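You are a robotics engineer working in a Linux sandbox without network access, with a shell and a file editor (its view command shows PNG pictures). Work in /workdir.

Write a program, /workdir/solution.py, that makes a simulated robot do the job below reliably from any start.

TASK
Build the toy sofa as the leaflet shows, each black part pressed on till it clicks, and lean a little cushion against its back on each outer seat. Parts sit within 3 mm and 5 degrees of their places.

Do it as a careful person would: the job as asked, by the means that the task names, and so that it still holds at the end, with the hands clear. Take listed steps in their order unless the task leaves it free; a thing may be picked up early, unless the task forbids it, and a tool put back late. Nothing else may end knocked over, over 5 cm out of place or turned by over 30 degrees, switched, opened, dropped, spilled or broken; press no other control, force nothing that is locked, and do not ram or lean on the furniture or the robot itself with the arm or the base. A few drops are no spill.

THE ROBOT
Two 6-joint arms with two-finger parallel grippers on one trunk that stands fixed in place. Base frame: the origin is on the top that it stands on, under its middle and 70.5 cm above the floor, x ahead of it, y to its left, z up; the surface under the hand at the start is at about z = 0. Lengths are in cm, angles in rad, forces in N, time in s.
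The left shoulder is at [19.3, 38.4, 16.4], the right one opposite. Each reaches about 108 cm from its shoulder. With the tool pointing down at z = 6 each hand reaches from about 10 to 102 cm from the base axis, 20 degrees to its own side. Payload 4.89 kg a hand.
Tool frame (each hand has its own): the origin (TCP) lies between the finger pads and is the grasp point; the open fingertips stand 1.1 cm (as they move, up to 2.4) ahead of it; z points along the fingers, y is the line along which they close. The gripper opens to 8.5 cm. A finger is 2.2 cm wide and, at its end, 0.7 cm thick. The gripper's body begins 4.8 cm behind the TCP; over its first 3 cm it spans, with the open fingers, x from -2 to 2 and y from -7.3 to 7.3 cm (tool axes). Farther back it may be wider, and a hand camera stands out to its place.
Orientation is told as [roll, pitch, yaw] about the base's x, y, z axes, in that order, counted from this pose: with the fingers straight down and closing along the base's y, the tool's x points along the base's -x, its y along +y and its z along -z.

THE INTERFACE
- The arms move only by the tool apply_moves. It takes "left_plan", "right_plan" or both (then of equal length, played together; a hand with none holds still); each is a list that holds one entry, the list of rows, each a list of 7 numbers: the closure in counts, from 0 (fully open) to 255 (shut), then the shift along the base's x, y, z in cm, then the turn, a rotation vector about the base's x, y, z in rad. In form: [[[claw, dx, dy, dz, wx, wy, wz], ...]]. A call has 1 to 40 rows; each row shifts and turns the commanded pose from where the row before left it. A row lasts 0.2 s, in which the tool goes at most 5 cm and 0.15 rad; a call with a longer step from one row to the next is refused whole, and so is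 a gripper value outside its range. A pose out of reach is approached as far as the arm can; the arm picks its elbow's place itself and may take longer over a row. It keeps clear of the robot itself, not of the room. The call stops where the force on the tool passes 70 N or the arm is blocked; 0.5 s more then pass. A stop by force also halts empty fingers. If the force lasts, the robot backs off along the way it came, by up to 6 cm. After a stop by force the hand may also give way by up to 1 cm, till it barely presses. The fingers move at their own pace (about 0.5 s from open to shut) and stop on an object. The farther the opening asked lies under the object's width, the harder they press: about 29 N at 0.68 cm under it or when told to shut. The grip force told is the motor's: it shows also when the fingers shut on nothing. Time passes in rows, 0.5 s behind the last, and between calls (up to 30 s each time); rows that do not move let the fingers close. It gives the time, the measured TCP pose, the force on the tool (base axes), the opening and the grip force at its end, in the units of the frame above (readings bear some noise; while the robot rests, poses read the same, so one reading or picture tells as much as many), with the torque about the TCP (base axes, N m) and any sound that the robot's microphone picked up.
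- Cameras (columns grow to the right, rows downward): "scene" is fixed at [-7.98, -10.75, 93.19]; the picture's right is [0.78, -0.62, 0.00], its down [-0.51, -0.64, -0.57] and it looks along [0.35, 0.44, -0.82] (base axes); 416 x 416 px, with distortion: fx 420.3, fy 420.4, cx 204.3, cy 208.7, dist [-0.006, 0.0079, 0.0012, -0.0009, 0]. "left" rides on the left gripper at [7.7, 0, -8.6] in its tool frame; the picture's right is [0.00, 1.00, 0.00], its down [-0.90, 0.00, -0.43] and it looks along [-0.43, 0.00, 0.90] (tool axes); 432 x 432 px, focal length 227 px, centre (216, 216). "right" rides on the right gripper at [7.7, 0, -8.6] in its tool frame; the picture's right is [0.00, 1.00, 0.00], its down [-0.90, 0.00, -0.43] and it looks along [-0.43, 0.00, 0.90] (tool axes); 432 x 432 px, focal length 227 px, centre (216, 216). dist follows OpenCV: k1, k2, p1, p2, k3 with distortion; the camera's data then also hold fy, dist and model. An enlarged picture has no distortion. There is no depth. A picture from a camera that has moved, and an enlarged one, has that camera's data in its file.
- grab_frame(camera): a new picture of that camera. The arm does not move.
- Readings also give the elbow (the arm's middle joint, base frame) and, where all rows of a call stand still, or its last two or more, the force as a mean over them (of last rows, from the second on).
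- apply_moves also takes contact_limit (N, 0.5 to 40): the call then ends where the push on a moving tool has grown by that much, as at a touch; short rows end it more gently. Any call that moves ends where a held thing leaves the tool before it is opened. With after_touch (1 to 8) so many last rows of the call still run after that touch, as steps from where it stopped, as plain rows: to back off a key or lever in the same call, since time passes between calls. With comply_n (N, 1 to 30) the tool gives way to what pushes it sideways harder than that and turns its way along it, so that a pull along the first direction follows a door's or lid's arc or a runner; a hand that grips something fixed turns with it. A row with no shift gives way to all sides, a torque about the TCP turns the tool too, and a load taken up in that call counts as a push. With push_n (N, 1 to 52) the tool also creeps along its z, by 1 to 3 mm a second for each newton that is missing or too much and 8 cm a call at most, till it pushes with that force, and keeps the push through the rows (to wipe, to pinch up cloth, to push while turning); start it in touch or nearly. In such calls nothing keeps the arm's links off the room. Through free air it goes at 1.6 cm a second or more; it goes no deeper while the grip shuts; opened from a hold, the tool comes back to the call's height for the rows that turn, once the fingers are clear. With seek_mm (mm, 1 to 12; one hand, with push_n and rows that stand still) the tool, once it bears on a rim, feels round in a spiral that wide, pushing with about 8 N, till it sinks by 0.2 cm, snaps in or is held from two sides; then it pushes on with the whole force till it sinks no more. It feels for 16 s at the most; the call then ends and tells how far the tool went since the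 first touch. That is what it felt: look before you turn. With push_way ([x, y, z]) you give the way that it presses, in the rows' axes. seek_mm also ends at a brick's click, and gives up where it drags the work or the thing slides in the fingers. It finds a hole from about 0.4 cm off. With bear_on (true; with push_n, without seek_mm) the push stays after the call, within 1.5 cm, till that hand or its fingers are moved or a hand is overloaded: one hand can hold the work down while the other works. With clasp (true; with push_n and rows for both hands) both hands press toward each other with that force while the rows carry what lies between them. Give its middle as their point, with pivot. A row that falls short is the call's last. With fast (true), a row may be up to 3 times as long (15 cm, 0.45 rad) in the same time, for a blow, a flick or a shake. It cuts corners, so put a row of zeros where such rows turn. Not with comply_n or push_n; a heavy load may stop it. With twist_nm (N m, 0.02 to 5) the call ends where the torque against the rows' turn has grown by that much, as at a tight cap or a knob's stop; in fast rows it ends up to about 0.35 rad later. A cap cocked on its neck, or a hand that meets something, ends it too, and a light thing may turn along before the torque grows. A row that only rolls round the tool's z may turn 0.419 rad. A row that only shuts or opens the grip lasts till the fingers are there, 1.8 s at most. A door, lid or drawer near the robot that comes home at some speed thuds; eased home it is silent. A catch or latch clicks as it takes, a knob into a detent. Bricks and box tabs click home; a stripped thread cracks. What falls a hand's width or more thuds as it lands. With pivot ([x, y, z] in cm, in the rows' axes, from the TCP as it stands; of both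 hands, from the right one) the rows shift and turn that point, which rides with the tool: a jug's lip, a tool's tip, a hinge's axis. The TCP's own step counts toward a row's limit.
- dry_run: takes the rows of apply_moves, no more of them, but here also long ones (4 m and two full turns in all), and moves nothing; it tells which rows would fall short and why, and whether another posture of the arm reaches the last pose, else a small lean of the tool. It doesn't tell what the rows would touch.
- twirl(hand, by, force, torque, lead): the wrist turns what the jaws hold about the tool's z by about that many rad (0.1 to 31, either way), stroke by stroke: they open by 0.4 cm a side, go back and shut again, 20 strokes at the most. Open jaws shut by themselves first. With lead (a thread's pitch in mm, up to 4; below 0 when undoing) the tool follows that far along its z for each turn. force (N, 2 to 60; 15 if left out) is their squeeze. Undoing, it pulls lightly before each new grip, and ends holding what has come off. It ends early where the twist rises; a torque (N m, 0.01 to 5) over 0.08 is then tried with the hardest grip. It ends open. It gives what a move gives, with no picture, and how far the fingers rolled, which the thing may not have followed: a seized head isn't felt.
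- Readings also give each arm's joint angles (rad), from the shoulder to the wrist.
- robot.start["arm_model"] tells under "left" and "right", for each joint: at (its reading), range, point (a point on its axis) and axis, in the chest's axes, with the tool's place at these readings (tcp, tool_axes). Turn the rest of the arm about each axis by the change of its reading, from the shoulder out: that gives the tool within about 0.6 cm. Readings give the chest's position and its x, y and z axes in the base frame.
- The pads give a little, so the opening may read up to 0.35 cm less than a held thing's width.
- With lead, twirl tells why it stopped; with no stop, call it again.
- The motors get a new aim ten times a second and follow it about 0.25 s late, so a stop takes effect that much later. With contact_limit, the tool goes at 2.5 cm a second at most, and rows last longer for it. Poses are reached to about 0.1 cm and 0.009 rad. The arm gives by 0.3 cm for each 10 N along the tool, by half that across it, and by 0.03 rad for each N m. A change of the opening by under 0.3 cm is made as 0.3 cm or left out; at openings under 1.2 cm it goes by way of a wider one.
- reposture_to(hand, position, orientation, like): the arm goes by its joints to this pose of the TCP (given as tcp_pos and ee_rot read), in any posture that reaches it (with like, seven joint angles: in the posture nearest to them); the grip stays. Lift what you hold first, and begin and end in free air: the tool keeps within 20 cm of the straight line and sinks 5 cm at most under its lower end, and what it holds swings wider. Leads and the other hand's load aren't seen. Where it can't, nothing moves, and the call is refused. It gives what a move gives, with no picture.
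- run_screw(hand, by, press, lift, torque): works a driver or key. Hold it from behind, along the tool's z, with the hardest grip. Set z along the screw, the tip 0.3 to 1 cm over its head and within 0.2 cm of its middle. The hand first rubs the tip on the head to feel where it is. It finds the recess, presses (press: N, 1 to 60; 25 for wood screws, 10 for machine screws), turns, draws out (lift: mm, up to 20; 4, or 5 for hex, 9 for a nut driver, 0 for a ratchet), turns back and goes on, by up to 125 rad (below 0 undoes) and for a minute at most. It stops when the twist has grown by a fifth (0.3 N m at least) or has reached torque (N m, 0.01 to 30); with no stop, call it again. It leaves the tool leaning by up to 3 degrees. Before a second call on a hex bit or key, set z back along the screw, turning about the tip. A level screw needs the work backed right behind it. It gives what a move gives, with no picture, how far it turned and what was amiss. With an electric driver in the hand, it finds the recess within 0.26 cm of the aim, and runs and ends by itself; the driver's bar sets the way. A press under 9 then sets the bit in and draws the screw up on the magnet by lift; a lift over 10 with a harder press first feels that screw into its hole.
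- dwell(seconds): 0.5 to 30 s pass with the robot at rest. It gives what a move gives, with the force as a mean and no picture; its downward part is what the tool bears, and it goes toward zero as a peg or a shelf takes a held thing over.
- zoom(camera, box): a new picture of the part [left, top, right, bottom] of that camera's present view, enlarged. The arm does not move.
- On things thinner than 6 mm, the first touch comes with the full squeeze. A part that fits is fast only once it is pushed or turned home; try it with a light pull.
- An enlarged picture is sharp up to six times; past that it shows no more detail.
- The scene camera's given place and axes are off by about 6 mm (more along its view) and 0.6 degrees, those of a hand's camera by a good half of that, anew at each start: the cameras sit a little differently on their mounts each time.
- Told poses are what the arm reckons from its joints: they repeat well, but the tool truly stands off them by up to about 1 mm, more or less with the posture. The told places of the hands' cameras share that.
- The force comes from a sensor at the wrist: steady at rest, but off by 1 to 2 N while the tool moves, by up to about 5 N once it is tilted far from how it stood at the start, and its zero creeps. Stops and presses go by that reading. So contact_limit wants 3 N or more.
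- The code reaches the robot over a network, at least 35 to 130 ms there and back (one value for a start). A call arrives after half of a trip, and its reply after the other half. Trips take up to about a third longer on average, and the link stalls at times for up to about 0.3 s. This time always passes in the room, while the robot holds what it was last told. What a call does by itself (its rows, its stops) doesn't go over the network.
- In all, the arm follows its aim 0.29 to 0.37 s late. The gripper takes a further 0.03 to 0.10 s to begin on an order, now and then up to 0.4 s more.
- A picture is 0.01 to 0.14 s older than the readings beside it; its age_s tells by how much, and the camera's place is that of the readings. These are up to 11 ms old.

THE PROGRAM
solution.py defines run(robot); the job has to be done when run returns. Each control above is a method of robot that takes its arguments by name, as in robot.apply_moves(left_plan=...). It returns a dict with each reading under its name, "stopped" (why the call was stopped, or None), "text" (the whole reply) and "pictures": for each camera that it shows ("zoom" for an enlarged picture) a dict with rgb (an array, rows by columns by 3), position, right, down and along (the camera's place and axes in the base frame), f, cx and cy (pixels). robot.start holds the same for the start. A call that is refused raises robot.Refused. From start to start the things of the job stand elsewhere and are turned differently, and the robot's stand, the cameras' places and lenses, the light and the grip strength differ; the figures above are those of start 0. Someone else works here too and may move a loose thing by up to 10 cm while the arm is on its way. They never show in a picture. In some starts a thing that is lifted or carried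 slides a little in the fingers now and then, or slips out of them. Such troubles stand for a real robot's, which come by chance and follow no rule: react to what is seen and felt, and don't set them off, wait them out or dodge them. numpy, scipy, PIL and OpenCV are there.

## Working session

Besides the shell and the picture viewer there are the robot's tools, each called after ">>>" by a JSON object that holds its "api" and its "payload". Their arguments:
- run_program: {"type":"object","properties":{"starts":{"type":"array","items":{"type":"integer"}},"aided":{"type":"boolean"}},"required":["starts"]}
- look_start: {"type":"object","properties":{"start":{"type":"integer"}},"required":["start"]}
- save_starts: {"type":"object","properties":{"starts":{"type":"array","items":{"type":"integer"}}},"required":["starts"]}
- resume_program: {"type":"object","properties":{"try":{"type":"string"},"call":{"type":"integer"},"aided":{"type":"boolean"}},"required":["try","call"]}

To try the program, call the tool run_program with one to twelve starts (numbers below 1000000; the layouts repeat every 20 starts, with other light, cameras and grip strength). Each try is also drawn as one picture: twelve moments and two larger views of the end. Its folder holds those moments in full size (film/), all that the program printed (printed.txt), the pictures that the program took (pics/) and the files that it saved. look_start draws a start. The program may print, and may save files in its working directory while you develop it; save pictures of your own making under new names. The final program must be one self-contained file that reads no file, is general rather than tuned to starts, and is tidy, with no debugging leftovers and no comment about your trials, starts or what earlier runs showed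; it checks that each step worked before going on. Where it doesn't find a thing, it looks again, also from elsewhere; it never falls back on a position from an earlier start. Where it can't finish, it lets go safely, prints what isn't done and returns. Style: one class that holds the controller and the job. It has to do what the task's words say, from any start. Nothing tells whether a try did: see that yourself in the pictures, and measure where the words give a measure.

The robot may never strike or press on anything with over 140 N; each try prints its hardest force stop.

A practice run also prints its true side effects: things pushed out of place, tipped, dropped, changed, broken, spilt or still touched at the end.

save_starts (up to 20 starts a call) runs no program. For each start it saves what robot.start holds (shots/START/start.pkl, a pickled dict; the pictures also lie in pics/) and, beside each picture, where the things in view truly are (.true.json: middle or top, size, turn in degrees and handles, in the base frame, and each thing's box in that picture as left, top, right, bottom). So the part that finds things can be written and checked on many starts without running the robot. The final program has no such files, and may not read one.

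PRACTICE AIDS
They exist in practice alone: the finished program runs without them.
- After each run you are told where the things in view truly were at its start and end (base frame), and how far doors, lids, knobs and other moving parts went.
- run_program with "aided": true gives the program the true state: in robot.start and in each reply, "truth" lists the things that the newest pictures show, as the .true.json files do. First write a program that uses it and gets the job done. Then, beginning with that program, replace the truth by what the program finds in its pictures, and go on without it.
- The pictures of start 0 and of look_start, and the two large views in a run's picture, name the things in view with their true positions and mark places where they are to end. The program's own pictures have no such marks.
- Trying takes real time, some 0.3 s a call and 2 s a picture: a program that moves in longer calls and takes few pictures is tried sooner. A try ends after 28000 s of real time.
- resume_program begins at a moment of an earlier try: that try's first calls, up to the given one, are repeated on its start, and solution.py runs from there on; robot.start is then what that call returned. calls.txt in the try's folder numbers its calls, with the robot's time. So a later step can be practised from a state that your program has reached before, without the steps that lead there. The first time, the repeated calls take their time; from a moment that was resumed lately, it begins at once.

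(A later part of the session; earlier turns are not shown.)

```bash
cd /workdir && cat src/b_things.py src/c_wgrasp.py
```

```text
# ---------------------------------------------------------------- the things of the job


def ring(centre, radius, count=10):
    """Points and tangents of a level circle."""
    angles = np.arange(count) * 2 * np.pi / count
    spokes = np.c_[np.cos(angles), np.sin(angles), 0 * angles]
    return centre + radius * spokes, np.cross(UP, spokes)


def square(centre, half, reach, count=4):
    """Points and tangents along the sides of a level square."""
    spokes = np.repeat(ring(0, 1, 4)[0], count, 0)
    ways = np.cross(UP, spokes)
    return centre + half * spokes + ways * np.tile(np.linspace(-reach, reach, count), 4)[:, None], ways


def joined(lines):
    return [np.vstack(column) for column in zip(*lines)]


def make_kind(name, half, radius, finish, **more):
    """A box with rounded edges; its outline is traced from seeds on the edges and corners of its core."""
    half = np.array(half, float)
    core, spacing = half - radius, max(0.3, half.max() / 20)
    seeds, ways, signs = [], [], []
    for axis, corner in itertools.product(range(3), CORNERS):
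        count = int(round(2 * core[axis] / spacing))
        for share in (np.arange(count) + 0.5) / max(count, 1) * 2 - 1:
            way = np.eye(3)[axis]
            seeds.append(core * (corner * (1 - way) + share * way))
            ways.append(way * corner)
            signs.append(corner * (1 - way))
    count = int(2 * np.pi * radius / spacing) if radius > 0.4 else 0
    for k, corner in itertools.product(range(count), CORNERS):
        height = (2 * k + 1) / count - 1
        seeds.append(core * corner)
        ways.append(np.r_[np.sqrt(1 - height ** 2) * np.array([np.cos(2.4 * k), np.sin(2.4 * k)]), height])
        signs.append(corner)
    plain = dict(solids=[((0, 0, 0), half)], rim=False, skin=None, lines=None, seams=None, holes=[], press_at=[0])
    return Record(name=name, half=half, radius=radius, finish=finish, seeds=np.array(seeds), ways=np.array(ways),
                  signs=np.array(signs), **{**plain, **more})


def pillow(half):
    """Points on a cushion that is thickest in its middle and thins out to its seams."""
    u, v, side = np.array(list(itertools.product(*[np.sin(np.linspace(-1, 1, 11) * np.pi / 2)] * 2, (-1, 1)))).T
    return np.c_[u, side * ((1 - np.abs(u) ** 3) * (1 - np.abs(v) ** 3)) ** 0.68, v] * half


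def make_tray(name, length, width, height, rails=()):
    """A tray, with rails across it at the given x; its origin lies in the middle of its rim's level."""
    ends = (0.25 - length / 2, length / 2 - 0.25, *rails)
    walls = [((x, 0, 0.2 - height / 2), (0.25, width / 2, height / 2)) for x in ends]
    walls += [((0, s * (width / 2 - 0.25), 0.2 - height / 2), (length / 2, 0.25, height / 2)) for s in (-1, 1)]
    floor = ((0, 0, 0.2 - height + TRAY_FLOOR / 2), (length / 2, width / 2, TRAY_FLOOR / 2))
    return make_kind(name, (length / 2, width / 2, 0.2), 0.2, WOOD, solids=walls + [floor], level=height - 0.2,
                     rim=True)


# How a surface differs from what lies round it: both rows of `cues` weigh the step in log colour across its
# outline, and so does `edge`. Glossy faces mirror the table, and so fade, once seen flatter than `grazing`.
# A part is looked for where the colour is at least `alike`, and believed in from a score of `sure` on.
BLACK = Record(cues=np.array([[2.3, 0, -1.4], [3.0, 0, -3.0]]), edge=np.array([1.0, 0.2, -0.6]), grazing=0.33,
               alike=0.65, sure=0.6)
CREAM = Record(cues=np.array([[0, 0, -2.0], [4.0, 0, -4.0]]), edge=np.array([0.4, 0, -1.0]), grazing=0.0,
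               alike=0.3, sure=0.76)
WOOD = Record(cues=np.array([[-3.5, -1.5, 0], [-3.5, -1.5, 0]]), edge=None, grazing=0.0)
CREAM_ON_BLACK = Record(cues=np.array([[0, 0, -2.0], [0, -1.0, 0]]), edge=CREAM.edge)
SEAM = Record(edge=BLACK.edge)

TRAY_FLOOR = 0.5
PLATE_TOP = 0.8     # above the frame's origin; the frame's +y points to the sofa's rear
SEAT_PEGS = [(x, -0.6) for x in (-5.8, 0, 5.8)]
ROUND_PEGS = [(s * x, y) for s in (-1, 1) for x, y in ((9.95, -2.9), (9.95, 0.7), (6.0, 3.5))]

FRAME = make_kind(
    "frame", (11.1, 4.7, PLATE_TOP), 0.3, WOOD, level=1.6,
    solids=[((0, 0, -0.4), (11.1, 4.7, 1.2))] + [((*at, 1.3), (0.6, 0.6, 0.5)) for at in SEAT_PEGS]
    + [((*at, 1.35), (0.38, 0.38, 0.55)) for at in ROUND_PEGS],
    lines=joined([square((*at, 1.78), 0.454, 0.33) for at in SEAT_PEGS]
                 + [ring((*at, 1.88), 0.25) for at in ROUND_PEGS]))
SEAT = make_kind("seat", (2.8, 2.8, 1.0), 0.5, BLACK, seams=square((0, 0, 1.0), 2.2, 1.8, 6), holes=[(0, 0, 0.6)])
ARM = make_kind("arm", (1.1, 3.3, 2.3), 0.5, BLACK, holes=[(0, -1.8, 0.4), (0, 1.8, 0.4)],
                seams=(np.linspace((0, -2.5, 2.32), (0, 2.5, 2.32), 14), np.tile((0.0, 1, 0), (14, 1))))
BACK = make_kind("back", (11.1, 1.1, 3.3), 0.5, BLACK, holes=[(-6, 0, 0.4), (6, 0, 0.4)], press_at=[3.4, -3.4, 6, -6],
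                 solids=[((0, 0, 0), (11.1, 1.1, 3.3)), ((0, 0, 3.7), (1.7, 0.38, 0.4))],
                 lines=joined([np.multiply(ring((x, 0, 3.95), 0.39), [[[1]], [[-1]]]) for x in (-1.3, 1.3)]))
ROLL = make_kind("head roll", (2.6, 1.1, 1.2), 0.95, BLACK, holes=[(-1.3, 0, 0.4), (1.3, 0, 0.4)])
CUSHION = make_kind("cushion", (2.3, 0.75, 2.3), 0.5, CREAM, skin=pillow((2.3, 0.75, 2.3)))
LONG_TRAY = make_tray("tray of seats", 32.0, 15.0, 1.6, rails=(11.4, 13.6))
WIDE_TRAY = make_tray("tray of arms", 27.0, 18.0, 1.4)

# Each kind of part, how many there are, and which of its axes may be upright, with a penalty for the rare ones.
PARTS = {kind.name: Record(kind=kind, count=count, axes=axes) for kind, count, axes in (
    (SEAT, 3, {2: 0, 0: 0.1}), (ARM, 2, {0: 0, 2: 0, 1: 0.1}), (BACK, 1, {2: 0, 1: 0.05}), (ROLL, 1, {2: 0, 0: 0.2}),
    (CUSHION, 2, {2: 0, 1: 0.03}))}

# The 24 ways to turn a box onto its own axes.
QUARTER_TURNS = np.round(Rotation.create_group("O").as_matrix())


def make_thing(kind, place, score=1.0):
    """`riders` are the parts that sit on the thing, each with its pose on it."""
    return Record(kind=kind, pose=place, score=score, riders=[])


def members(thing):
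    return [(thing.kind, np.eye(4))] + [(rider.kind, seat) for rider, seat in thing.riders]


def boxes_of(thing):
    return [(thing.pose @ seat @ pose(middle), np.array(half))
            for kind, seat in members(thing) for middle, half in kind.solids]


def height_of(kind, rotation):
    """How far the middle of a part lies above its lowest point."""
    return np.abs(rotation[2]) @ (kind.half - kind.radius) + kind.radius


def resting(kind, axis):
    """A part on the table with the given axis upright, or a frame or tray as it stands."""
    if kind.finish is WOOD:
        return pose(UP * kind.level)
    rotation = np.roll(np.eye(3), 2 - axis, 0)
    return pose(UP * (kind.half[axis] + TRAY_FLOOR / 2), rotation)

# ---------------------------------------------------------------- grasps and places

PAD_POINTS = np.array(list(itertools.product(np.linspace(-0.88, 0.88, 5), np.arange(0.1, 3.6, 0.2))))
PAD_AREA = 2.2 * 3.6
STEEPEST = 1.06     # the most that the fingers lean
HOVER = 6.5         # how far from a grasp the hand stops to look
LIFT = 4.5
LEG_COST = 1.2      # of taking a part and leaving it once more
BACK_ASIDE = 4.5    # how far from its middle each of two hands holds the back
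CUSHION_LEAN = 0.25
PLAY = 0.9          # how much wider than a part the fingers stand when they come and go


@functools.cache
def grasps(name):
    """The ways to hold a part: tool poses in the part's frame, widths, costs, and families that are turned alike."""
    kind = PARTS[name].kind
    asides = np.linspace(-1, 1, 9) if kind is CUSHION else np.array([0, 0.5, -0.5, 1.1, -1.1, 1.7, -1.7])
    tools, widths, costs, families = [], [], [], []
    for family, (axis, sign, step) in enumerate(itertools.product(range(3), (1, -1), range(24))):
        width = 2 * kind.half[axis]
        y = sign * np.eye(3)[axis]
        z = spin(np.eye(3)[axis] * step * np.pi / 12) @ np.eye(3)[axis - 1]
        x = np.cross(y, z)
        extent = np.abs(z) @ (kind.half - kind.radius) + kind.radius
        depths = np.arange(min(extent - 0.3, 3.6 - extent), 0.7 - extent, -0.2)
        beside = (BACK_ASIDE, -BACK_ASIDE) if kind is BACK and axis == 2 else asides
        for aside, depth in itertools.product(beside, depths if width < FULL_OPENING - PLAY else ()):
            tip = aside * x + depth * z
            pad = tip + PAD_POINTS[:, :1] * x - PAD_POINTS[:, 1:] * z
            touching = pad[(np.abs(pad) < kind.half - 0.55 * kind.radius).all(1)]
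            area = len(touching) / len(PAD_POINTS) * PAD_AREA
            if area > (0.7 if kind is CUSHION else 1.2):
                tools.append(pose(tip - tip_reach(width) * z, np.stack([x, y, z], 1)))
                widths.append(width)
                families.append(family)
                costs.append(0.5 * max(3.6 - area, 0) + 0.5 * abs(aside) + 0.1 * np.linalg.norm(touching.mean(0)))
    return Record(tools=np.array(tools), widths=np.array(widths), costs=np.array(costs), families=np.array(families))


def grasp_costs(kind, place, boxes):
    """For each grasp of a part at this place, the cost of leaning and of tight room; inf where no hand fits."""
    known = grasps(kind.name)
    tools = place @ known.tools
    tilts, slopes, gaps = tilt_of(tools), np.abs(tools[:, 2, 1]), np.full(len(tools), -1.0)
    boxes = [(at, half) for at, half in boxes
             if box_distance(place[:3, 3], [(at, half)]) < 5 + 2 * (at[2, 3] + np.abs(at[2, :3]) @ half)]
    for width in np.unique(known.widths):
        rows = (known.widths == width) & (tilts < STEEPEST) & (slopes < 0.35 + levelled(place)[1])
        if rows.any():
            spheres = np.vstack([hand_spheres(width), hand_spheres(width + PLAY)])
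            gaps[rows] = box_gap(moved_spheres(tools[rows], spheres), boxes) - 0.14 * np.sin(2 * tilts[rows])
    return np.where(gaps > 0.07, tilts ** 2 + 12 * slopes + 4 * np.maximum(0.3 - gaps, 0), np.inf)


def cheapest_legs(table, goals):
    """The cheapest chain of legs from the first place to one of the `goals` next places, and its cost.

    The table holds the cost of having the part at each place in each hand by each grasp.
    """
    flat, is_goal = table.reshape(len(table), -1), np.isin(np.arange(len(table)), np.arange(goals) + 1)
    to_go = np.where(is_goal, 0, np.inf)
    for _ in range(3):
        onward = (flat[1:] + to_go[1:, None]).min(0)
        to_go = np.where(is_goal, 0, (flat + onward).min(1) + LEG_COST)
    legs, here = [], 0
    while 0 < to_go[here] < np.inf:
        way = (flat[here] + onward).argmin()
        there = 1 + (flat[1:, way] + to_go[1:]).argmin()
        legs.append((here, there, *divmod(way, table.shape[2])))
        here = there
    return legs, to_go[0]


def on_frame(kind, x, y, below=0.0):
    """The poses, all alike, in which a part stands on the frame at (x, y), with `below` cm of parts under it."""
    place = pose((x, y, PLATE_TOP + below + kind.half[2]))
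    return [place @ pose(rotation=turn) for turn in own_turns(kind) if turn[2, 2] > 0]


def against_back(x, roll=0.0):
    """The poses in which a cushion stands on a seat and leans on the back; rolled, it stands on one corner."""
    turn, seat_top = spin((-CUSHION_LEAN, 0, 0)), PLATE_TOP + 2 * SEAT.half[2]
    _, depth, height = (CUSHION.skin @ turn.T).max(0)
    place = pose((x, 3.5 - BACK.half[1] - depth - 0.15, seat_top + height), turn)
    corner = pose((x + np.sign(roll) * CUSHION.half[0], 0, seat_top))
    place = corner @ pose(rotation=spin((0, roll, 0))) @ inverse(corner) @ place
    return [place @ pose(rotation=turn) for turn in own_turns(CUSHION)]


# The leaflet's steps: what goes where on the frame. Where no arm gets there, a cushion may be put down askew.
STEPS = [Record(name=name, kind=kind, seats=on_frame(kind, *at), askew=[]) for name, kind, *at in (
    ("left seat", SEAT, 5.8, -0.6), ("right seat", SEAT, -5.8, -0.6), ("middle seat", SEAT, 0, -0.6),
    ("left arm", ARM, 9.95, -1.1), ("right arm", ARM, -9.95, -1.1), ("back", BACK, 0, 3.5),
    ("head roll", ROLL, 0, 3.5, 2 * BACK.half[2]))]
STEPS += [Record(name=name, kind=CUSHION, seats=against_back(x), askew=against_back(x, 0.13) + against_back(x, -0.13))
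          for name, x in (("left cushion", 5.8), ("right cushion", -5.8))]

# What may stand round the job's things is not measured: from this far outside them the arms keep this high.
HEADROOM = [(1.2, 7.5), (5.0, 15.0), (30.0, 28.0)]
COMPASS = ring(0, 1, 24)[0][:, :2]
SLACK = 1.2         # how much of their margins the arms give up where there is no other way
```

```bash
cd /workdir && cat t34.py; echo -----; cat t35.py; echo -----; cat t36.py; echo ----; cat pp.py; ls runs | tail -20; cat runs/037_start100/printed.txt; ls runs/037_start100 | head
```

```text
import glob,re,collections,numpy as np
D=collections.defaultdict(list)
for p in sorted(glob.glob('runs/02[6-9]_*/log.txt')+glob.glob('runs/03[0-4]_*/log.txt')):
    step=''
    L=open(p).read().splitlines()
    for i,l in enumerate(L):
        if '=====' in l: step=l.split()[-1]
        if 'in hand' in l:
            c,f,s=map(float,l.split('in hand')[1].split()[:3]); D[step].append((max(f,s),f,s,c,p[5:-8],l.split()[0][1:]))
for k,v in D.items():
    v.sort(); print(k,len(v),'pct',np.percentile([x[0] for x in v],[1,5,10,50]).round(2))
    for x in v[:7]: print('    ',x)
-----
exec(open('dev.py').read())
import json,re
known=grasps('cushion')
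G0=known.tools[np.argmin(np.abs(known.tools[:,:3,3]-[0,-1.22,2.62]).sum(1)+np.abs(known.tools[:,:3,2]-[0,.26,-.97]).sum(1)+(known.widths!=4.6))]
def both(tool):
    return [tool@inverse(G0@pose(rotation=spin((0,0,a)))) for a in (0,np.pi)]
def from_png(run,c,width=4.5):
    f=glob.glob(f'runs/{run}/pics/{c:03d}_*.png')[0]; d=json.load(open(f[:-3]+'json')); d['rgb']=cv2.imread(f)[:,:,::-1]
    cam=pose(d['position'],np.stack([d['right'],d['down'],d['along']],1)); tool=cam@inverse(camera_at(np.eye(4)).pose)
    v=make_view(d,'right',tool,width,np.zeros(6),[]); v.rgb=d['rgb']; v.call=c; return v
def fits(v,P):
    tool=v.tool; down=unit(tool[2,1]*tool[:3,1]-UP); axes=np.stack([np.cross(tool[:3,1],down),tool[:3,1],down],1)
    t=make_thing(CUSHION,P)
    return [fit(t,[v],s,(),r,axes,rounds=n) for s,r,n in (((.12,.08,.2,.01,.012,.01),.35,1),((.2,.08,.7,.01,.025,.01),1.,1),((.3,.15,.7,.1,.1,.03),.8,3))],axes
def row(tag,v,P,ims):
    R,axes=fits(v,P); f=R[2]
    print(tag,'count %.0f shares %.2f %.2f %.2f'%(R[0].count,*[r.share for r in R]),'free shift',(f.pose-P)[:3,3]@axes,'turn',np.degrees(spin_of(f.pose[:3,:3]@P[:3,:3].T)@axes).round(0))
    im=cv2.resize(draw(v,[make_thing(CUSHION,P)],1),(300,300),interpolation=cv2.INTER_AREA); cv2.putText(im,tag,(4,16),0,.5,(0,0,255),1); ims.append(im)
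if __name__=='__main__':
    ims=[]
    for run,cs in (('037_start100',(394,397,423,426,435,438,446,449,496,500)),):
        for c in cs:
            v=from_png(run,c); P=max(both(v.tool),key=lambda P:fits(v,P)[0][1].share) if c<400 or c>490 else both(v.tool)[k0] if c>423 else None
            if P is None: k0=int(np.argmax([fits(v,P)[0][1].share for P in both(v.tool)])); P=both(v.tool)[k0]
            row('%s %d'%(run[4:],c),v,P,ims)
    for run,c in (('026_start49',303),('030_start55',313),('026_start38',328),('032_start63',351),('030_start55',345),('032_start63',319),('028_start57',342)):
        v=[v for v in load_pics(run) if v.call==c][0]; P=max(both(v.tool),key=lambda P:fits(v,P)[0][1].share); row('%s %d'%(run[4:],c),v,P,ims)
    while len(ims)%6: ims.append(ims[0]*0)
    cv2.imwrite('v/a.png',np.vstack([np.hstack(ims[k:k+6]) for k in range(0,len(ims),6)]))
-----
import sys; sys.argv=sys.argv[:1]
src=open('t35.py').read().split("if __name__")[0]; exec(src)
b=offline(0); b.frame.pose=flat_pose(30.6,30.7,1.6,np.radians(-156))
b.frame.riders=[(make_thing(s.kind,np.eye(4)),s.seats[0]) for s in STEPS[:8]]; b.loose=[]
a,g=from_png('037_start100',423).tool,from_png('037_start100',426).tool
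k0=int(np.argmax([fits(from_png('037_start100',423),P)[0][1].share for P in both(a)]))
it=inverse(a)@both(a)[k0]
F=inverse(b.frame.pose)
print('from',(F@a@it)[:3,3],'to',(F@g@it)[:3,3])
held=Record(part=make_thing(CUSHION,a@it),in_tool=it)
boxes=b.obstacles()
def gap(T): return box_distance(carry(T@it,CUSHION.skin),boxes).min()
for way in itertools.islice(b.routes('right',joints_for('right',a),g,4.5,boxes,held),3):
    print('way'); P=[a]+way
    for T in P: print('  ',(F@T@it)[:3,3],'gap %.2f'%gap(T))
    fine=[q for p,r in zip(P,P[1:]) for q in line(p,r,np.linalg.norm((r-p)[:3,3])/19.99+1e-9,9)]
    for tau in (0,.1,.2):
        x=a[:3,3].copy(); gs=[]
        for T in fine+[g]*60:
            x+= (T[:3,3]-x)*(1 if tau==0 else .01/tau); gs.append(gap(pose(x,T[:3,:3])))
        print('  lag',tau,'least gap %.2f'%min(gs))
way=next(b.routes('right',joints_for('right',a),g,4.5,boxes,held))
high=next(b.routes('right',joints_for('right',a),shifted(g,3*UP),4.5,boxes,held))
print('high route',[round(gap(T),2) for T in high])
rel=lambda W:[(inverse(a)@T).tolist() for T in W]
open('x_way.py','w').write('''
OLD, HIGH = %r, %r
def run(robot):
    b = SofaBuilder(robot); b.opening["right"] = 3.6; a = b.tool("right")
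    old, high = [[a @ np.array(T) for T in W] for W in (OLD, HIGH)]
    def shot(name):
        im = robot.zoom(camera="right", box=[130., 170., 302., 342.])["pictures"]["zoom"]["rgb"]
        cv2.imwrite("brush_%%s.png" %% name, im[:, :, ::-1]); print(name, b.now["right_grip_width"])
    shot("0_before")
    b.follow("right", high, rest=2); b.move("right", old[-1]); shot("1_from_above")
    b.move("right", high[-1]); b.follow("right", high[-2::-1] + [a], rest=2); shot("2_back")
    b.follow("right", old, rest=2); shot("3_old_route")
'''%(rel(way),rel(high)))
----
import sys,glob,cv2,numpy as np
from util import gam
run=sys.argv[1]; ims=[]
for c in sys.argv[2].split(','):
    f=glob.glob(f'runs/{run}/pics/{int(c):03d}_*.png')[0]
    im=cv2.resize(gam(cv2.imread(f),.6),(300,300),interpolation=cv2.INTER_AREA); cv2.putText(im,c,(4,16),0,.55,(0,0,255),1); ims.append(im)
while len(ims)%5: ims.append(ims[0]*0)
cv2.imwrite('v/a.png',np.vstack([np.hstack(ims[k:k+5]) for k in range(0,len(ims),5)]))
033_start88
033_start94
034_start107
034_start72
034_start77
035_start107
036_start77
037_start100
037_start114
037_start81
037_start83
037_start84
037_start85
037_start86
037_start89
037_start90
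037_start91
037_start92
037_start97
038_start100
Trying the right cushion anew: the right hand was stopped: stopped in row 4 (right hand): the held thing left the tool; the commanded pose is now the measured one.
Trying the left cushion anew: no loose cushion was found.
Trying the left cushion anew: no loose cushion was found.
Trying the left cushion anew: no way was found to take the cushion.
Trying the left cushion anew: no way was found to take the cushion.
Trying the left cushion anew: no way was found to take the cushion.
Trying the left cushion anew: no way was found to take the cushion.
Trying the left cushion anew: no way was found to take the cushion.
Trying the left cushion anew: no way was found to take the cushion.
Trying the left cushion anew: no way was found to take the cushion.
Not done: left cushion.
calls.txt
film
film.png
pics
printed.txt
solution.py
```

```bash
cd /workdir && cat src/c_vision.py
```

```text
# ---------------------------------------------------------------- pictures

SPHERE_POINTS = 1.06 * unit(np.array([p for p in itertools.product((-1.0, 0, 1), repeat=3) if any(p)]))


def camera_at(tool):
    """Where a hand's camera would be with the tool at this pose."""
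    axes = np.stack([[0, 1, 0], np.cross(CAMERA_ALONG, [0, 1, 0]), CAMERA_ALONG], 1)
    return Record(pose=tool @ pose(CAMERA_PLACE, axes), f=227.0, centre=np.array([215.5, 215.5]))


def project(view, points):
    local = (points - view.pose[:3, 3]) @ view.pose[:3, :3]
    return local[..., :2] / np.maximum(local[..., 2:], 0.3) * view.f + view.centre


def remount(view, mount):
    """Corrects the camera's told pose by its error on the mount: a shift and a turn in the tool's axes."""
    axes = view.tool[:3, :3]
    view.pose = pose(view.told[:3, 3] + axes @ mount[:3], spin(axes @ mount[3:]) @ view.told[:3, :3])


def make_view(data, hand, tool, opening, mount, spheres):
    """A picture in log colours, blanked where the fingers or the given spheres of the robot are in the way."""
    smooth = cv2.GaussianBlur(data["rgb"].astype(np.float32), (0, 0), 0.8)
    image = np.log(smooth + 6)
    view = Record(hand=hand, tool=tool, f=data["f"], centre=np.array([data["cx"], data["cy"]]) - 0.5,
                  told=pose(data["position"], np.stack([data["right"], data["down"], data["along"]], 1)),
                  grain=np.median(np.linalg.norm(smooth[::4, 3:] - smooth[::4, :-3], axis=2)))
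    remount(view, mount)
    y, tip = opening / 2, tip_reach(opening)
    pad = (0, y + 0.4, tip - 1.9) + CORNERS * (1.25, 0.55, 2.05)
    knuckle = (0, y + 0.8, tip - 2.4) + CORNERS * (0.9, 0.8, 1.9)
    outer = np.vstack([(0, y + 1.7, tip - 4.7) + CORNERS * (1.6, 1.8, 1.3), (0, 5.5, -8) + CORNERS * (1.6, 1.8, 1)])
    inner = np.vstack([(0, y + 0.75, tip - 5) + CORNERS * (2.1, 0.85, 0.9), (0, 1.6, -8) + CORNERS * (2.1, 0.8, 0.5)])
    shapes = [carry(tool, shape * (1, side, 1)) for side in (-1, 1)
              for shape in (pad, knuckle, outer, inner, (0, 2, -6.5) + CORNERS * (2.1, 2, 1.7))]
    hidden = np.zeros(image.shape[:2], np.uint8)
    for points in shapes + [ball[:3] + ball[3] * SPHERE_POINTS for ball in spheres]:
        points = points[(points - view.pose[:3, 3]) @ view.pose[:3, 2] > 0.5]
        if len(points) > 2:
            cv2.fillConvexPoly(hidden, cv2.convexHull(project(view, points).clip(-2e4, 2e4).astype(np.int32)), 1)
    image[hidden > 0] = np.nan
    view.image = image
    shown = image[::6, ::6][hidden[::6, ::6] == 0].reshape(-1, 3)
    warmth = shown[:, 0] - shown[:, 2]
    view.table = np.median(shown[warmth >= np.median(warmth)], 0) if len(shown) else np.zeros(3)
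    return view


def colours(view, points):
    """Log colours at points; NaN where they are not in sight."""
    pixels = project(view, points).astype(np.float32)
    flat = pixels.reshape(len(pixels), -1, 2)
    found = [cv2.remap(view.image, flat[k:k + 30000], None, cv2.INTER_LINEAR, borderValue=(np.nan,) * 3)
             for k in range(0, len(flat), 30000)]
    return np.vstack(found).reshape(*pixels.shape[:-1], 3)


def skin_outline(skin, eye, count=44):
    rays, sight = skin - eye, unit(skin.mean(0) - eye)
    across = unit(np.cross(sight, np.eye(3)[np.abs(sight).argmin()]))
    flat = rays @ np.c_[across, np.cross(sight, across)] / (rays @ sight)[:, None]
    order = cv2.convexHull(flat.astype(np.float32), returnPoints=False)[:, 0]
    order = np.r_[order, order[0]]
    lengths = np.r_[0, np.cumsum(np.linalg.norm(np.diff(flat[order], axis=0), axis=1))]
    stations = (np.arange(count) + 0.5) / count * lengths[-1]
    points = np.stack([np.interp(stations, lengths, skin[order, k]) for k in range(3)], 1)
    ways = np.diff(skin[order], axis=0)[np.searchsorted(lengths, stations) - 1]
    return points, unit(np.cross(ways, points - eye)), np.ones(count)


def outline(kind, place, eye):
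    """Points of a thing's outline as seen from the eye, and for each the way outward and how much it counts."""
    if kind.skin is not None:
        return skin_outline(carry(place, kind.skin), eye)
    toward = unit(carry(inverse(place), eye) - kind.seeds)
    across = toward - (toward * kind.ways).sum(1, keepdims=True) * kind.ways
    share = kind.finish.grazing / (np.linalg.norm(across, axis=1, keepdims=True) + 1e-9)
    across = unit(across)
    normals = share * across + np.sqrt(np.maximum(1 - share ** 2, 0)) * np.cross(kind.ways, across)
    seen = (share[:, 0] < 1) & (normals * kind.signs >= 0).all(1)
    on_corner = kind.signs.all(1, keepdims=True)
    outward = np.where(on_corner, normals - kind.finish.grazing * toward, np.cross(kind.ways, toward))
    worth = np.where((toward * kind.signs).max(1) < 2 * kind.finish.grazing, 0.2, 1.0)
    return carry(place, (kind.seeds + kind.radius * normals)[seen]), unit(outward[seen]) @ place[:3, :3].T, worth[seen]


def in_line_with(eye, points, bodies, behind=True):
    """Which lines of sight pass through one of the bodies, (kind, pose) each, before the points or also behind them."""
    hit = np.zeros(len(points), bool)
    for kind, place in bodies:
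        origin, rays = carry(inverse(place), eye), (points - eye) @ place[:3, :3] + 1e-9
        near, far = (-kind.half - origin) / rays, (kind.half - origin) / rays
        hit |= np.minimum(near, far).max(1) < np.maximum(near, far).min(1).clip(None, np.inf if behind else 0.99)
    return hit


def bodies_of(things):
    return [(kind, thing.pose @ seat) for thing in things for kind, seat in members(thing) if kind.finish is not WOOD]


def visible_edges(thing, place, eye, others=(), details=False):
    """For each member of a thing at this place: its finish, and the edges that no other part hides or adjoins."""
    bodies = [(kind, place @ seat) for kind, seat in members(thing)]
    edges = []
    for body in bodies:
        kind, at = body
        points, outward, worth = outline(kind, at, eye)
        if details and kind.lines is not None:
            marks = carry(at, kind.lines[0])
            points, worth = np.vstack([points, marks]), np.r_[worth, np.ones(len(marks))]
            outward = np.vstack([outward, unit(np.cross(kind.lines[1] @ at[:3, :3].T, eye - marks))])
        rest = [other for other in bodies if other is not body and other[0].finish is not WOOD] + list(others)
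        adjoined = in_line_with(eye, points - 0.2 * outward, rest) | in_line_with(eye, points + 0.2 * outward, rest)
        edges.append((kind.finish, points[~adjoined], outward[~adjoined], worth[~adjoined]))
        if kind.finish is CREAM and adjoined.any():
            before = adjoined & ~in_line_with(eye, points + 0.2 * outward, rest, behind=False)
            before &= ~in_line_with(eye, points - 0.2 * outward, rest, behind=False)
            edges.append((CREAM_ON_BLACK, points[before], outward[before], worth[before]))
        if details and kind.seams is not None and unit(eye - at[:3, 3]) @ at[:3, 2] > 0.4:
            points, ways = carry(at, kind.seams[0]), kind.seams[1] @ at[:3, :3].T
            clear = ~in_line_with(eye, points, rest, behind=False)
            edges.append((SEAM, points[clear], unit(np.cross(ways, eye - points))[clear], np.ones(clear.sum())))
    return [edge for edge in edges if len(edge[1])]


# ---------------------------------------------------------------- finding things

def contrast(finish, step):
    """From about -0.3 to 1: how much a step in colour, outward, looks like the outline of this finish."""
    cues = step @ finish.cues.T.astype(np.float32)
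    gaudy = np.abs(step[..., 0] - step[..., 2]) + 2 * np.abs(step[..., 1] - 0.65 * step[..., 0] - 0.35 * step[..., 2])
    return np.clip(np.minimum(np.minimum(cues[..., 0], cues[..., 1]), 4.6 - 4 * gaudy), -0.3, 1)


def sweep(thing, views, spots, yaws, others=(), probe=None):
    """Tries a thing's outline at the spots (x, y), turned by the yaws; gives the peaks as (score, pose), best first."""
    found = []
    tiles = np.floor(spots / 9) @ [1, 1000]
    for tile in np.unique(tiles):
        here = spots[tiles == tile]
        middle = np.r_[here.mean(0), 0]
        shifts = (np.c_[here, np.zeros(len(here))] - middle).astype(np.float32)[:, None]
        around = middle + thing.pose[2, 3] * UP + ring(0, thing.kind.half.max())[0]
        sight = [np.isfinite(colours(view, around)[:, 0]).mean() * unit(view.pose[:3, 3] - middle)[2] ** 2
                 for view in views]
        chosen = [views[k] for k in np.argsort(sight)[::-1][:3] if sight[k] > 0.1]
        places, scores = [], []
        for yaw in yaws if chosen else ():
            place = flat_pose(*middle, yaw) @ pose(thing.pose[2, 3] * UP, thing.pose[:3, :3])
            total, count, most = np.zeros(len(here)), np.zeros(len(here)), 1
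            for view in chosen:
                edges = visible_edges(thing, place, view.pose[:3, 3], others)
                wide = probe or max(0.3, 2.6 * np.linalg.norm(view.pose[:3, 3] - middle) / view.f)
                most = max(most, sum(worth[::2].sum() for *_, worth in edges))
                for finish, points, outward, worth in edges:
                    steps = (-0.22, 0.35, -0.8) if thing.kind.rim else (-wide, wide)
                    inner, *outer = (colours(view, (points + step * outward)[::2].astype(np.float32) + shifts)
                                     for step in steps)
                    values = np.min([contrast(finish, colour - inner) for colour in outer], 0)
                    total += np.nan_to_num(values) @ worth[::2]
                    count += np.isfinite(values) @ worth[::2]
            places.append(place)
            scores.append(total / np.maximum(count, 0.8 * most))
        scores = np.reshape(scores, (-1, len(here)))
        for _ in range(3):
            if scores.max(initial=0) > 0:
                turn, spot = np.unravel_index(scores.argmax(), scores.shape)
                found.append((scores[turn, spot], shifted(places[turn], shifts[spot, 0])))
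                scores[:, np.linalg.norm(here - here[spot], axis=1) < 3] = 0
    return sorted(found, key=lambda entry: -entry[0])


def grid(low, high, step):
    return np.stack(np.meshgrid(*(np.arange(a, b, step) for a, b in zip(low, high))), -1).reshape(-1, 2)


def likeness(finish, views, points):
    """How much the points have the colour of this finish, as a mean over the views that show them."""
    values = np.array([contrast(finish, view.table - colours(view, points)) for view in views])
    return np.nansum(values, 0) / np.maximum(np.isfinite(values).sum(0), 1)


def shown(views, points):
    return np.any([np.isfinite(colours(view, points)[..., 0]) for view in views], 0)


def find_parts(views, spots, kinds, others=(), floor=0.0):
    """Candidates for loose parts of these kinds at the spots."""
    found = []
    for kind in kinds:
        for axis in PARTS[kind.name].axes:
            thing = make_thing(kind, shifted(resting(kind, axis), floor * UP))
            length, width = sorted(np.delete(kind.half, axis))[::-1]
            level = thing.pose[2, 3] + (kind.half[axis] - 0.3) * (kind.finish is BLACK)
            points = np.c_[spots, np.full(len(spots), level)]
            for offsets in (np.zeros((1, 3)), ring(0, max(width - 0.7, 0.1), 6)[0]):
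                if len(points):
                    points = points[likeness(kind.finish, views, points[:, None] + offsets).mean(1) > kind.finish.alike]
            yaws = np.arange(0, np.pi / 2 if length == width else np.pi, min(0.5 / length, 0.2))
            peaks = sweep(thing, views, points[:, :2], yaws, others)
            found += [make_thing(kind, place, score) for score, place in peaks]
    return found


def rank(thing):
    """A candidate's score, raised for a large part, since a small one also fits into its end."""
    penalty = PARTS[thing.kind.name].axes.get(np.abs(thing.pose[2, :3]).argmax(), 0)
    return thing.score + 0.015 * thing.kind.half.sum() - penalty


def overlap(a, b):
    """Whether two parts would fill the same room."""
    return any(box_distance(carry(p.pose, box_spheres(p.kind.half, 0.6)[:, :3]), [(q.pose, q.kind.half)]).min() < 0
               for p, q in ((a, b), (b, a)))


# ---------------------------------------------------------------- measuring things

def find_edges(view, finish, points, outward, reach):
    """For each point the offset of the likeliest edge within reach, and a weight that is 0 where there is none."""
    eye = view.pose[:3, 3]
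    pixel = np.linalg.norm(points - eye, axis=1).mean() / view.f
    step = max(pixel / 2, reach / 30, 0.035 * (finish is SEAM))
    offsets = np.arange(-np.ceil(reach / step) - 3, np.ceil(reach / step) + 4) * step
    along = unit(np.cross(outward, eye - points))[:, None] * max(pixel, 0.04 if finish is WOOD else 0.08)
    lines = points[:, None] + offsets[:, None] * outward[:, None]
    profile = sum(colours(view, lines + k * along) for k in (-1, 0, 1)) / 3
    rise = profile[:, 4:] - profile[:, :-4]
    if finish is SEAM:
        rise = profile[:, 2:-2] - np.maximum(profile[:, 4:], profile[:, :-4])
    slope = np.linalg.norm(rise, axis=2) if finish.edge is None else rise @ finish.edge
    seen = np.isfinite(slope[:, slope.shape[1] // 2])
    slope = np.nan_to_num(slope)
    before, peak, after, offsets = slope[:, :-2], slope[:, 1:-1], slope[:, 2:], offsets[3:-3]
    merit = peak * (peak >= before) * (peak > after) * np.exp(-(offsets / (reach + step)) ** 2)
    row, best = np.arange(len(points)), merit.argmax(1)
    before, peak, after = before[row, best], peak[row, best], after[row, best]
    fine = np.clip(0.5 * (after - before) / np.maximum(2 * peak - before - after, 1e-6), -0.5, 0.5)
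    noise = view.grain * np.exp(-profile[row, best + 3].mean(1)) * (2 if finish.edge is None else 1)
    weight = np.clip(peak / 0.12, 0, 1) * (merit.max(1) > np.maximum(noise, 0.025)) * min(1.0, 0.035 / pixel)
    return offsets[best] + step * fine, weight * seen, seen, pixel


def fit(thing, views, slack, others=(), reach=0.6, axes=None, mount=None, rounds=1):
    """Fits a thing's edges to the views, and a given camera mount with it.

    slack says how far the pose may be off: three shifts and three turns along `axes` (the base's if None).
    The edges are sought at full reach for so many rounds, and then ever closer.
    Gives the pose, the count of the edges in sight and the share of them that agree with it.
    """
    place, axes = thing.pose, np.eye(3) if axes is None else axes
    stiffness = 1 / np.r_[slack, [0.4] * 3 + [0.012] * 3 if mount is not None else [1e-6] * 6] ** 2
    moved = np.r_[np.zeros(6), np.zeros(6) if mount is None else mount]
    for span in [reach] * rounds + [reach * 0.6, reach * 0.35, 0.15, 0.12]:
        rows, misses, weights, limits, in_sight = [np.zeros((0, 12))], [[]], [[]], [[]], [[]]
        for view in views:
            eye, tool_axes = view.pose[:3, 3], view.tool[:3, :3]
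            for finish, points, outward, worth in visible_edges(thing, place, eye, others, details=True):
                miss, weight, seen, pixel = find_edges(view, finish, points, outward, span)
                rows.append(np.hstack([outward @ axes, np.cross(points - place[:3, 3], outward) @ axes,
                                       -outward @ tool_axes, -np.cross(points - eye, outward) @ tool_axes]))
                misses.append(miss)
                weights.append(weight * worth)
                limits.append(np.full(len(miss), max(span / 4, pixel * 0.6)))
                in_sight.append(worth * (weight > 0.4 if finish is SEAM else seen))
        rows, misses, weights, limits = np.vstack(rows), np.hstack(misses), np.hstack(weights), np.hstack(limits)
        change = np.zeros(12)
        for _ in range(6):
            trust = weights / (1 + ((misses - rows @ change) / limits) ** 2) / (3 * limits) ** 2
            information = rows.T @ (rows * trust[:, None]) + np.diag(stiffness)
            change = np.linalg.solve(information, rows.T @ (trust * misses) - stiffness * moved)
        moved += change
        place = pose(place[:3, 3] + axes @ change[:3], spin(axes @ change[3:6]) @ place[:3, :3])
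        if mount is not None:
            mount[:] = moved[6:]
            for view in views:
                remount(view, mount)
    agreeing, in_sight = (np.abs(misses - rows @ change) < 2.5 * limits) & (weights > 0), np.hstack(in_sight)
    return Record(pose=place, count=in_sight.sum(), share=in_sight @ agreeing / max(in_sight.sum(), 20))


def levelled(place):
    """The pose turned by the least angle that sets one of its axes upright, and that angle."""
    axis = np.abs(place[2, :3]).argmax()
    turn = np.cross(place[:3, axis] * np.sign(place[2, axis]), UP)
    angle = np.arcsin(min(np.linalg.norm(turn), 1))
    return pose(place[:3, 3], spin(unit(turn) * angle) @ place[:3, :3]), angle


def best_fit(kind, starts, views, slack, others, reach):
    """Of the fits from these poses, the one whose edges and colours agree best with the views, and its score."""
    results = [fit(make_thing(kind, start), views, slack, others, reach) for start in starts]
    for result in results:
        peaks = sweep(make_thing(kind, result.pose), views, result.pose[None, :2, 3], [0.0], others)
        result.score = (result.share + (peaks[0][0] if peaks else 0)) / 2
    return max(results, key=lambda result: result.score)


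def leaning(kind, flat):
    """Poses in which a part that seems to lie flat might be propped on a rim or on another part."""
    for axis, angle in itertools.product(np.argsort(np.abs(flat[2, :3]))[:2], (0.0, 0.3, -0.3, 0.6, -0.6)):
        turn = spin(flat[:3, axis] * angle) @ flat[:3, :3]
        rise = height_of(kind, turn) - height_of(kind, flat[:3, :3])
        yield pose(flat[:3, 3] + min(rise, 1.5) * UP, turn)


def settle(thing, views, others, floor_under, all_round=False):
    """Measures a loose part and scores it anew. Unless it plainly leans, it lies flat at about the floor's level.

    With views from all round, steep leans are tried as well.
    """
    kind, first = thing.kind, levelled(thing.pose)[0]
    if all_round:
        free = best_fit(kind, leaning(kind, first), views, (1, 1, 1, 0.3, 0.3, 0.2), others, 0.8)
    else:
        free = best_fit(kind, [first], views, (1, 1, 0.5, 0.1, 0.1, 0.2), others, 0.6)
    (flat, lean), (floor, doubt) = levelled(free.pose), floor_under(first[:3, 3])
    starts = [pose((*place[:2, 3], floor + height_of(kind, place[:3, :3])), place[:3, :3]) for place in (flat, first)]
    lying = best_fit(kind, starts, views, (0.5, 0.5, doubt, 1e-3, 1e-3, 0.1), others, 0.4)
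    foot = carry(free.pose, np.sign(free.pose[2, :3]) * (kind.radius - kind.half)) - kind.radius * UP
    margin = 0.5 if all_round else 1.0
    odd = (free.share > lying.share + 0.12 * margin and free.score > lying.score
           and (lean > 0.12 or free.pose[2, 3] > starts[0][2, 3] + 0.7 * margin)
           and foot[2] > np.subtract(*floor_under(foot)) - 0.2)
    if all_round: log("propped", lying.share, free.share, lying.score, free.score, free.pose[:3, 3], np.degrees(lean), odd)  #DBG
    thing.pose, thing.score = (free.pose, free.score - 0.1) if odd else (lying.pose, lying.score)
    if kind is SEAT:
        thing.score += 0.5 * (1 - thing.score) * np.clip(right_way_up(thing, views, others)[1] - 0.2, 0, 1)


def own_turns(kind, loosely=0.0):
    """The quarter turns that leave a part's box as it is."""
    return [turn for turn in QUARTER_TURNS if np.abs(np.abs(turn) @ kind.half - kind.half).max() <= loosely]


def marks_shown(kind, place, view, others):
    """Up to 1: how plainly the view shows the pale seam on the part's top or the holes in its underside."""
    eye = view.pose[:3, 3]
    facing = unit(eye - place[:3, 3]) @ place[:3, 2]
    if facing > 0.25 and kind.seams is not None:
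        points, ways = kind.seams
        offsets = np.linspace(-0.45, 0.45, 19)
        across = carry(place, points[:, None] + offsets[:, None] * np.cross(ways, UP)[:, None])
        tone = colours(view, across) @ BLACK.edge
        ridge = (tone[:, 4:-4] - np.maximum(tone[:, :-8], tone[:, 8:])).max(1)
        return np.mean(np.nan_to_num(np.clip((ridge - 0.08) / 0.2, 0, 1)) * ~in_line_with(eye, across[:, 9], others))
    if facing < -0.25 and kind.holes:
        depths = []
        for x, y, radius in kind.holes:
            centres = np.array([x, y, -kind.half[2]]) + np.vstack([[0, 0, 0], ring(0, 0.2, 6)[0]])
            probes = np.vstack([[0, 0, 0], ring(0, radius + 0.25, 8)[0]])
            brightness = colours(view, carry(place, centres[:, None] + probes))
            depths.append((np.sort(brightness[:, 1:, 0], 1)[:, 1] - brightness[:, 0, 0]).max())
        return np.nan_to_num(np.clip((np.array(depths) - 0.2) / 0.25, -0.3, 1)).mean()
    return 0.0


def right_way_up(thing, views, others):
    """The part's pose with its z toward its top, and how plainly the views show that; in doubt it is upright."""
    choices = [thing.pose @ pose(rotation=turn) for turn in own_turns(thing.kind, 0.15)]
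    proofs = [sum(marks_shown(thing.kind, place, view, others) for view in views) for place in choices]
    best = np.argmax([proof + 0.2 * place[2, 2] for proof, place in zip(proofs, choices)])
    return choices[best], proofs[best]
```

```bash
cd /workdir && python3 t35.py 2>&1 | tail -20; cat dev.py; sed -n 380,510p runs/037_start100/calls.txt | cut -c1-150 | awk 'NR%1==0' | head -0; ls runs/037_start100/pics | grep png | sed -n '60,140p' | tr '\n' ' '
```

```text
start100 394 count 30 shares 0.77 0.69 0.78 free shift [0.03 0.   0.32] turn [ 1. -3. -0.]
start100 397 count 30 shares 0.73 0.78 0.84 free shift [0.03 0.01 0.34] turn [ 1. -3. -0.]
start100 423 count 28 shares 0.54 0.54 0.79 free shift [0.02 0.04 0.02] turn [-1.  2.  0.]
start100 426 count 28 shares 0.07 0.78 1.00 free shift [-0.14  0.03 -0.42] turn [ 4. -1. -0.]
start100 435 count 29 shares 0.07 0.42 0.81 free shift [-0.18 -0.   -0.44] turn [ 4. -3. -0.]
start100 438 count 28 shares 0.00 0.32 0.50 free shift [-0.1   0.03 -0.42] turn [-3.  0.  0.]
start100 446 count 28 shares 0.00 0.00 0.00 free shift [0. 0. 0.] turn [-0.  0. -0.]
start100 449 count 29 shares 0.00 0.00 0.00 free shift [ 0.02 -0.03 -0.04] turn [ 2.  0. -0.]
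start100 496 count 30 shares 0.03 0.41 0.38 free shift [-0.15 -0.   -0.71] turn [ 1.  2. -0.]
start100 500 count 30 shares 0.07 0.36 0.33 free shift [-0.08  0.01 -0.62] turn [-1.  1.  0.]
start49 303 count 24 shares 0.42 0.50 0.88 free shift [-0.09  0.01 -0.05] turn [-1. -2. -0.]
start55 313 count 31 shares 0.52 0.52 0.55 free shift [-0.    0.05  0.31] turn [ 1. -1. -0.]
start38 328 count 30 shares 0.43 0.40 0.37 free shift [ 0.   -0.    0.01] turn [-0.  0.  0.]
start63 351 count 31 shares 0.52 0.61 0.60 free shift [-0.05  0.05  0.13] turn [-1.  1. -0.]
start55 345 count 30 shares 0.53 0.53 0.53 free shift [-0.01  0.01  0.02] turn [0. 0. 0.]
start63 319 count 30 shares 0.57 0.61 0.61 free shift [0.02 0.04 0.2 ] turn [-1.  1. -0.]
start57 342 count 1 shares 0.05 0.05 0.05 free shift [0.03 0.01 0.04] turn [-0.  0. -0.]
import pickle,time,sys,glob
for f in sorted(glob.glob('src/*.py')):
    if 'e_job' in f: continue
    exec(compile(open(f).read()+(open('src/e_job.py').read() if 'd_motion' in f else ''),f,'exec'))
np.set_printoptions(precision=2,suppress=True,linewidth=170)
from mont import mont
from util import gam
KIND={'seat':SEAT,'arm':ARM,'back':BACK,'roll':ROLL,'cushion':CUSHION,'frame':FRAME,'seats':LONG_TRAY,'arms':WIDE_TRAY}
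def true_thing(t):
    k=KIND.get(t['name'].split()[-1])
    if k is None or 'centre' not in t: return None
    c=np.array(t['centre'],float); y=np.radians(t['yaw'])
    if k is FRAME: P=flat_pose(c[0],c[1],1.6,y)
    elif k is LONG_TRAY: P=flat_pose(c[0],c[1],1.4,y+np.pi/2)
    elif k is WIDE_TRAY: P=flat_pose(c[0],c[1],1.2,y)
    elif k is BACK: P=flat_pose(c[0],c[1],c[2]-.4,y)
    elif k is ARM and t['tilt']>45: P=flat_pose(*c,y)@pose((0,0,0),spin([0,np.pi/2,0]))
    else: P=flat_pose(*c,y)
    return make_thing(k,P)
def load(n,mounts=None):
    d=pickle.load(open(f'data/{n}.pkl','rb')); V=[]
    for s in d['shots']:
        v=make_view(s['data'],s['hand'],s['tool'],s['width'],np.zeros(6) if mounts is None else mounts[s['hand']],s['spheres']); v.tag=s['tag']; v.rgb=s['data']['rgb']; V.append(v)
    return V,[x for x in map(true_thing,d['truth']) if x is not None]
def draw(v,things,scale=1,others=()):
    im=gam(v.rgb[:,:,::-1].copy(),.65); im[np.isnan(v.image[...,0])]//=2
    im=cv2.resize(im,None,fx=scale,fy=scale,interpolation=cv2.INTER_CUBIC)
    for t in things:
        for _,P,*_ in visible_edges(t,t.pose,v.pose[:3,3],others,True):
            for u in project(v,P):
                if np.abs(u).max()<2000: cv2.circle(im,tuple(np.round((u+.5)*scale-.5).astype(int).tolist()),1 if scale>1 or v.f>300 else 0,(0,0,255),-1)
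    return im
def yaw_err(a,b):
    R=a[:3,:3].T@b[:3,:3]; return min(apart(pose((0,0,0),R@Q),np.eye(4))[1] for Q in QUARTER_TURNS)
class Stub:
    Refused=ValueError
    def __init__(s): s.start={}
def offline(n):
    b=SofaBuilder(Stub()); d=pickle.load(open(f'data/{n}.pkl','rb')); T=[x for x in map(true_thing,d['truth']) if x is not None]
    for h,y in (('left',35),('right',-35)):
        q=joints_for(h,facing_down((31,y,45))); b.now[h+'_joint angles']=np.insert(q,2,0); b.now[h+'_tcp_pos']=[31,y,45]; b.now[h+'_ee_rot']=[0,0,0]; b.now[h+'_grip_width']=8.5
    b.frame=[t for t in T if t.kind is FRAME][0]; b.trays=[t for t in T if t.kind.rim]; b.loose=[t for t in T if t.kind.finish is not WOOD]
    b.left_end=max(42,max(carry(t.pose,CORNERS*t.kind.half)[:,1].max() for t in b.trays)); b.mark_zone(); return b
def load_pics(run):
    V=[]
    for c,data,h,tool,w,m,sp in pickle.load(open(f'runs/{run}/pics.pkl','rb')):
        v=make_view(data,h,tool,w,m,sp); v.rgb=data['rgb']; v.call=c; v.width=w; V.append(v)
    return V
def show(run,lo,hi,name='v/a.png',cols=4,size=400):
    V=[v for v in load_pics(run) if lo<=v.call<=hi]; ims=[]
    for v in V:
        im=cv2.resize(gam(v.rgb[:,:,::-1].copy(),.65),(size,size),interpolation=cv2.INTER_AREA); cv2.putText(im,'%d %s'%(v.call,v.hand),(4,16),0,.55,(0,0,255),1); ims.append(im)
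    while len(ims)%cols: ims.append(ims[0]*0)
    cv2.imwrite(name,np.vstack([np.hstack(ims[k:k+cols]) for k in range(0,len(ims),cols)])); return V
def from_state(run,call):
    b=offline(0); restore(b,pickle.load(open(f'runs/{run}/state_{call}.pkl','rb'))); return b
STEPS_=[(s.name,s.kind,s.seats+s.askew) for s in STEPS]
299_zoom.png 300_zoom.png 303_zoom.png 304_zoom.png 317_zoom.png 320_zoom.png 327_zoom.png 328_zoom.png 331_zoom.png 332_zoom.png 342_zoom.png 345_zoom.png 348_zoom.png 359_zoom.png 367_zoom.png 368_zoom.png 371_zoom.png 372_zoom.png 380_zoom.png 386_zoom.png 393_zoom.png 394_zoom.png 397_zoom.png 398_zoom.png 406_zoom.png 409_zoom.png 412_zoom.png 415_zoom.png 422_zoom.png 423_zoom.png 426_zoom.png 427_zoom.png 434_zoom.png 435_zoom.png 438_zoom.png 439_zoom.png 445_zoom.png 446_zoom.png 449_zoom.png 450_zoom.png 455_zoom.png 461_zoom.png 464_zoom.png 467_zoom.png 470_zoom.png 478_zoom.png 485_zoom.png 488_zoom.png 495_zoom.png 496_zoom.png 500_zoom.png 501_zoom.png 508_zoom.png 511_zoom.png 514_zoom.png 517_zoom.png 520_zoom.png 523_zoom.png 528_zoom.png 534_zoom.png 539_zoom.png 542_zoom.png 545_zoom.png 551_zoom.png 554_zoom.png 559_zoom.png 564_zoom.png 567_zoom.png 573_zoom.png 576_zoom.png 579_zoom.png 582_zoom.png 587_zoom.png 600_zoom.png 606_zoom.png 609_zoom.png 614_zoom.png 617_zoom.png 620_zoom.png 629_zoom.png 635_zoom.png 
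```

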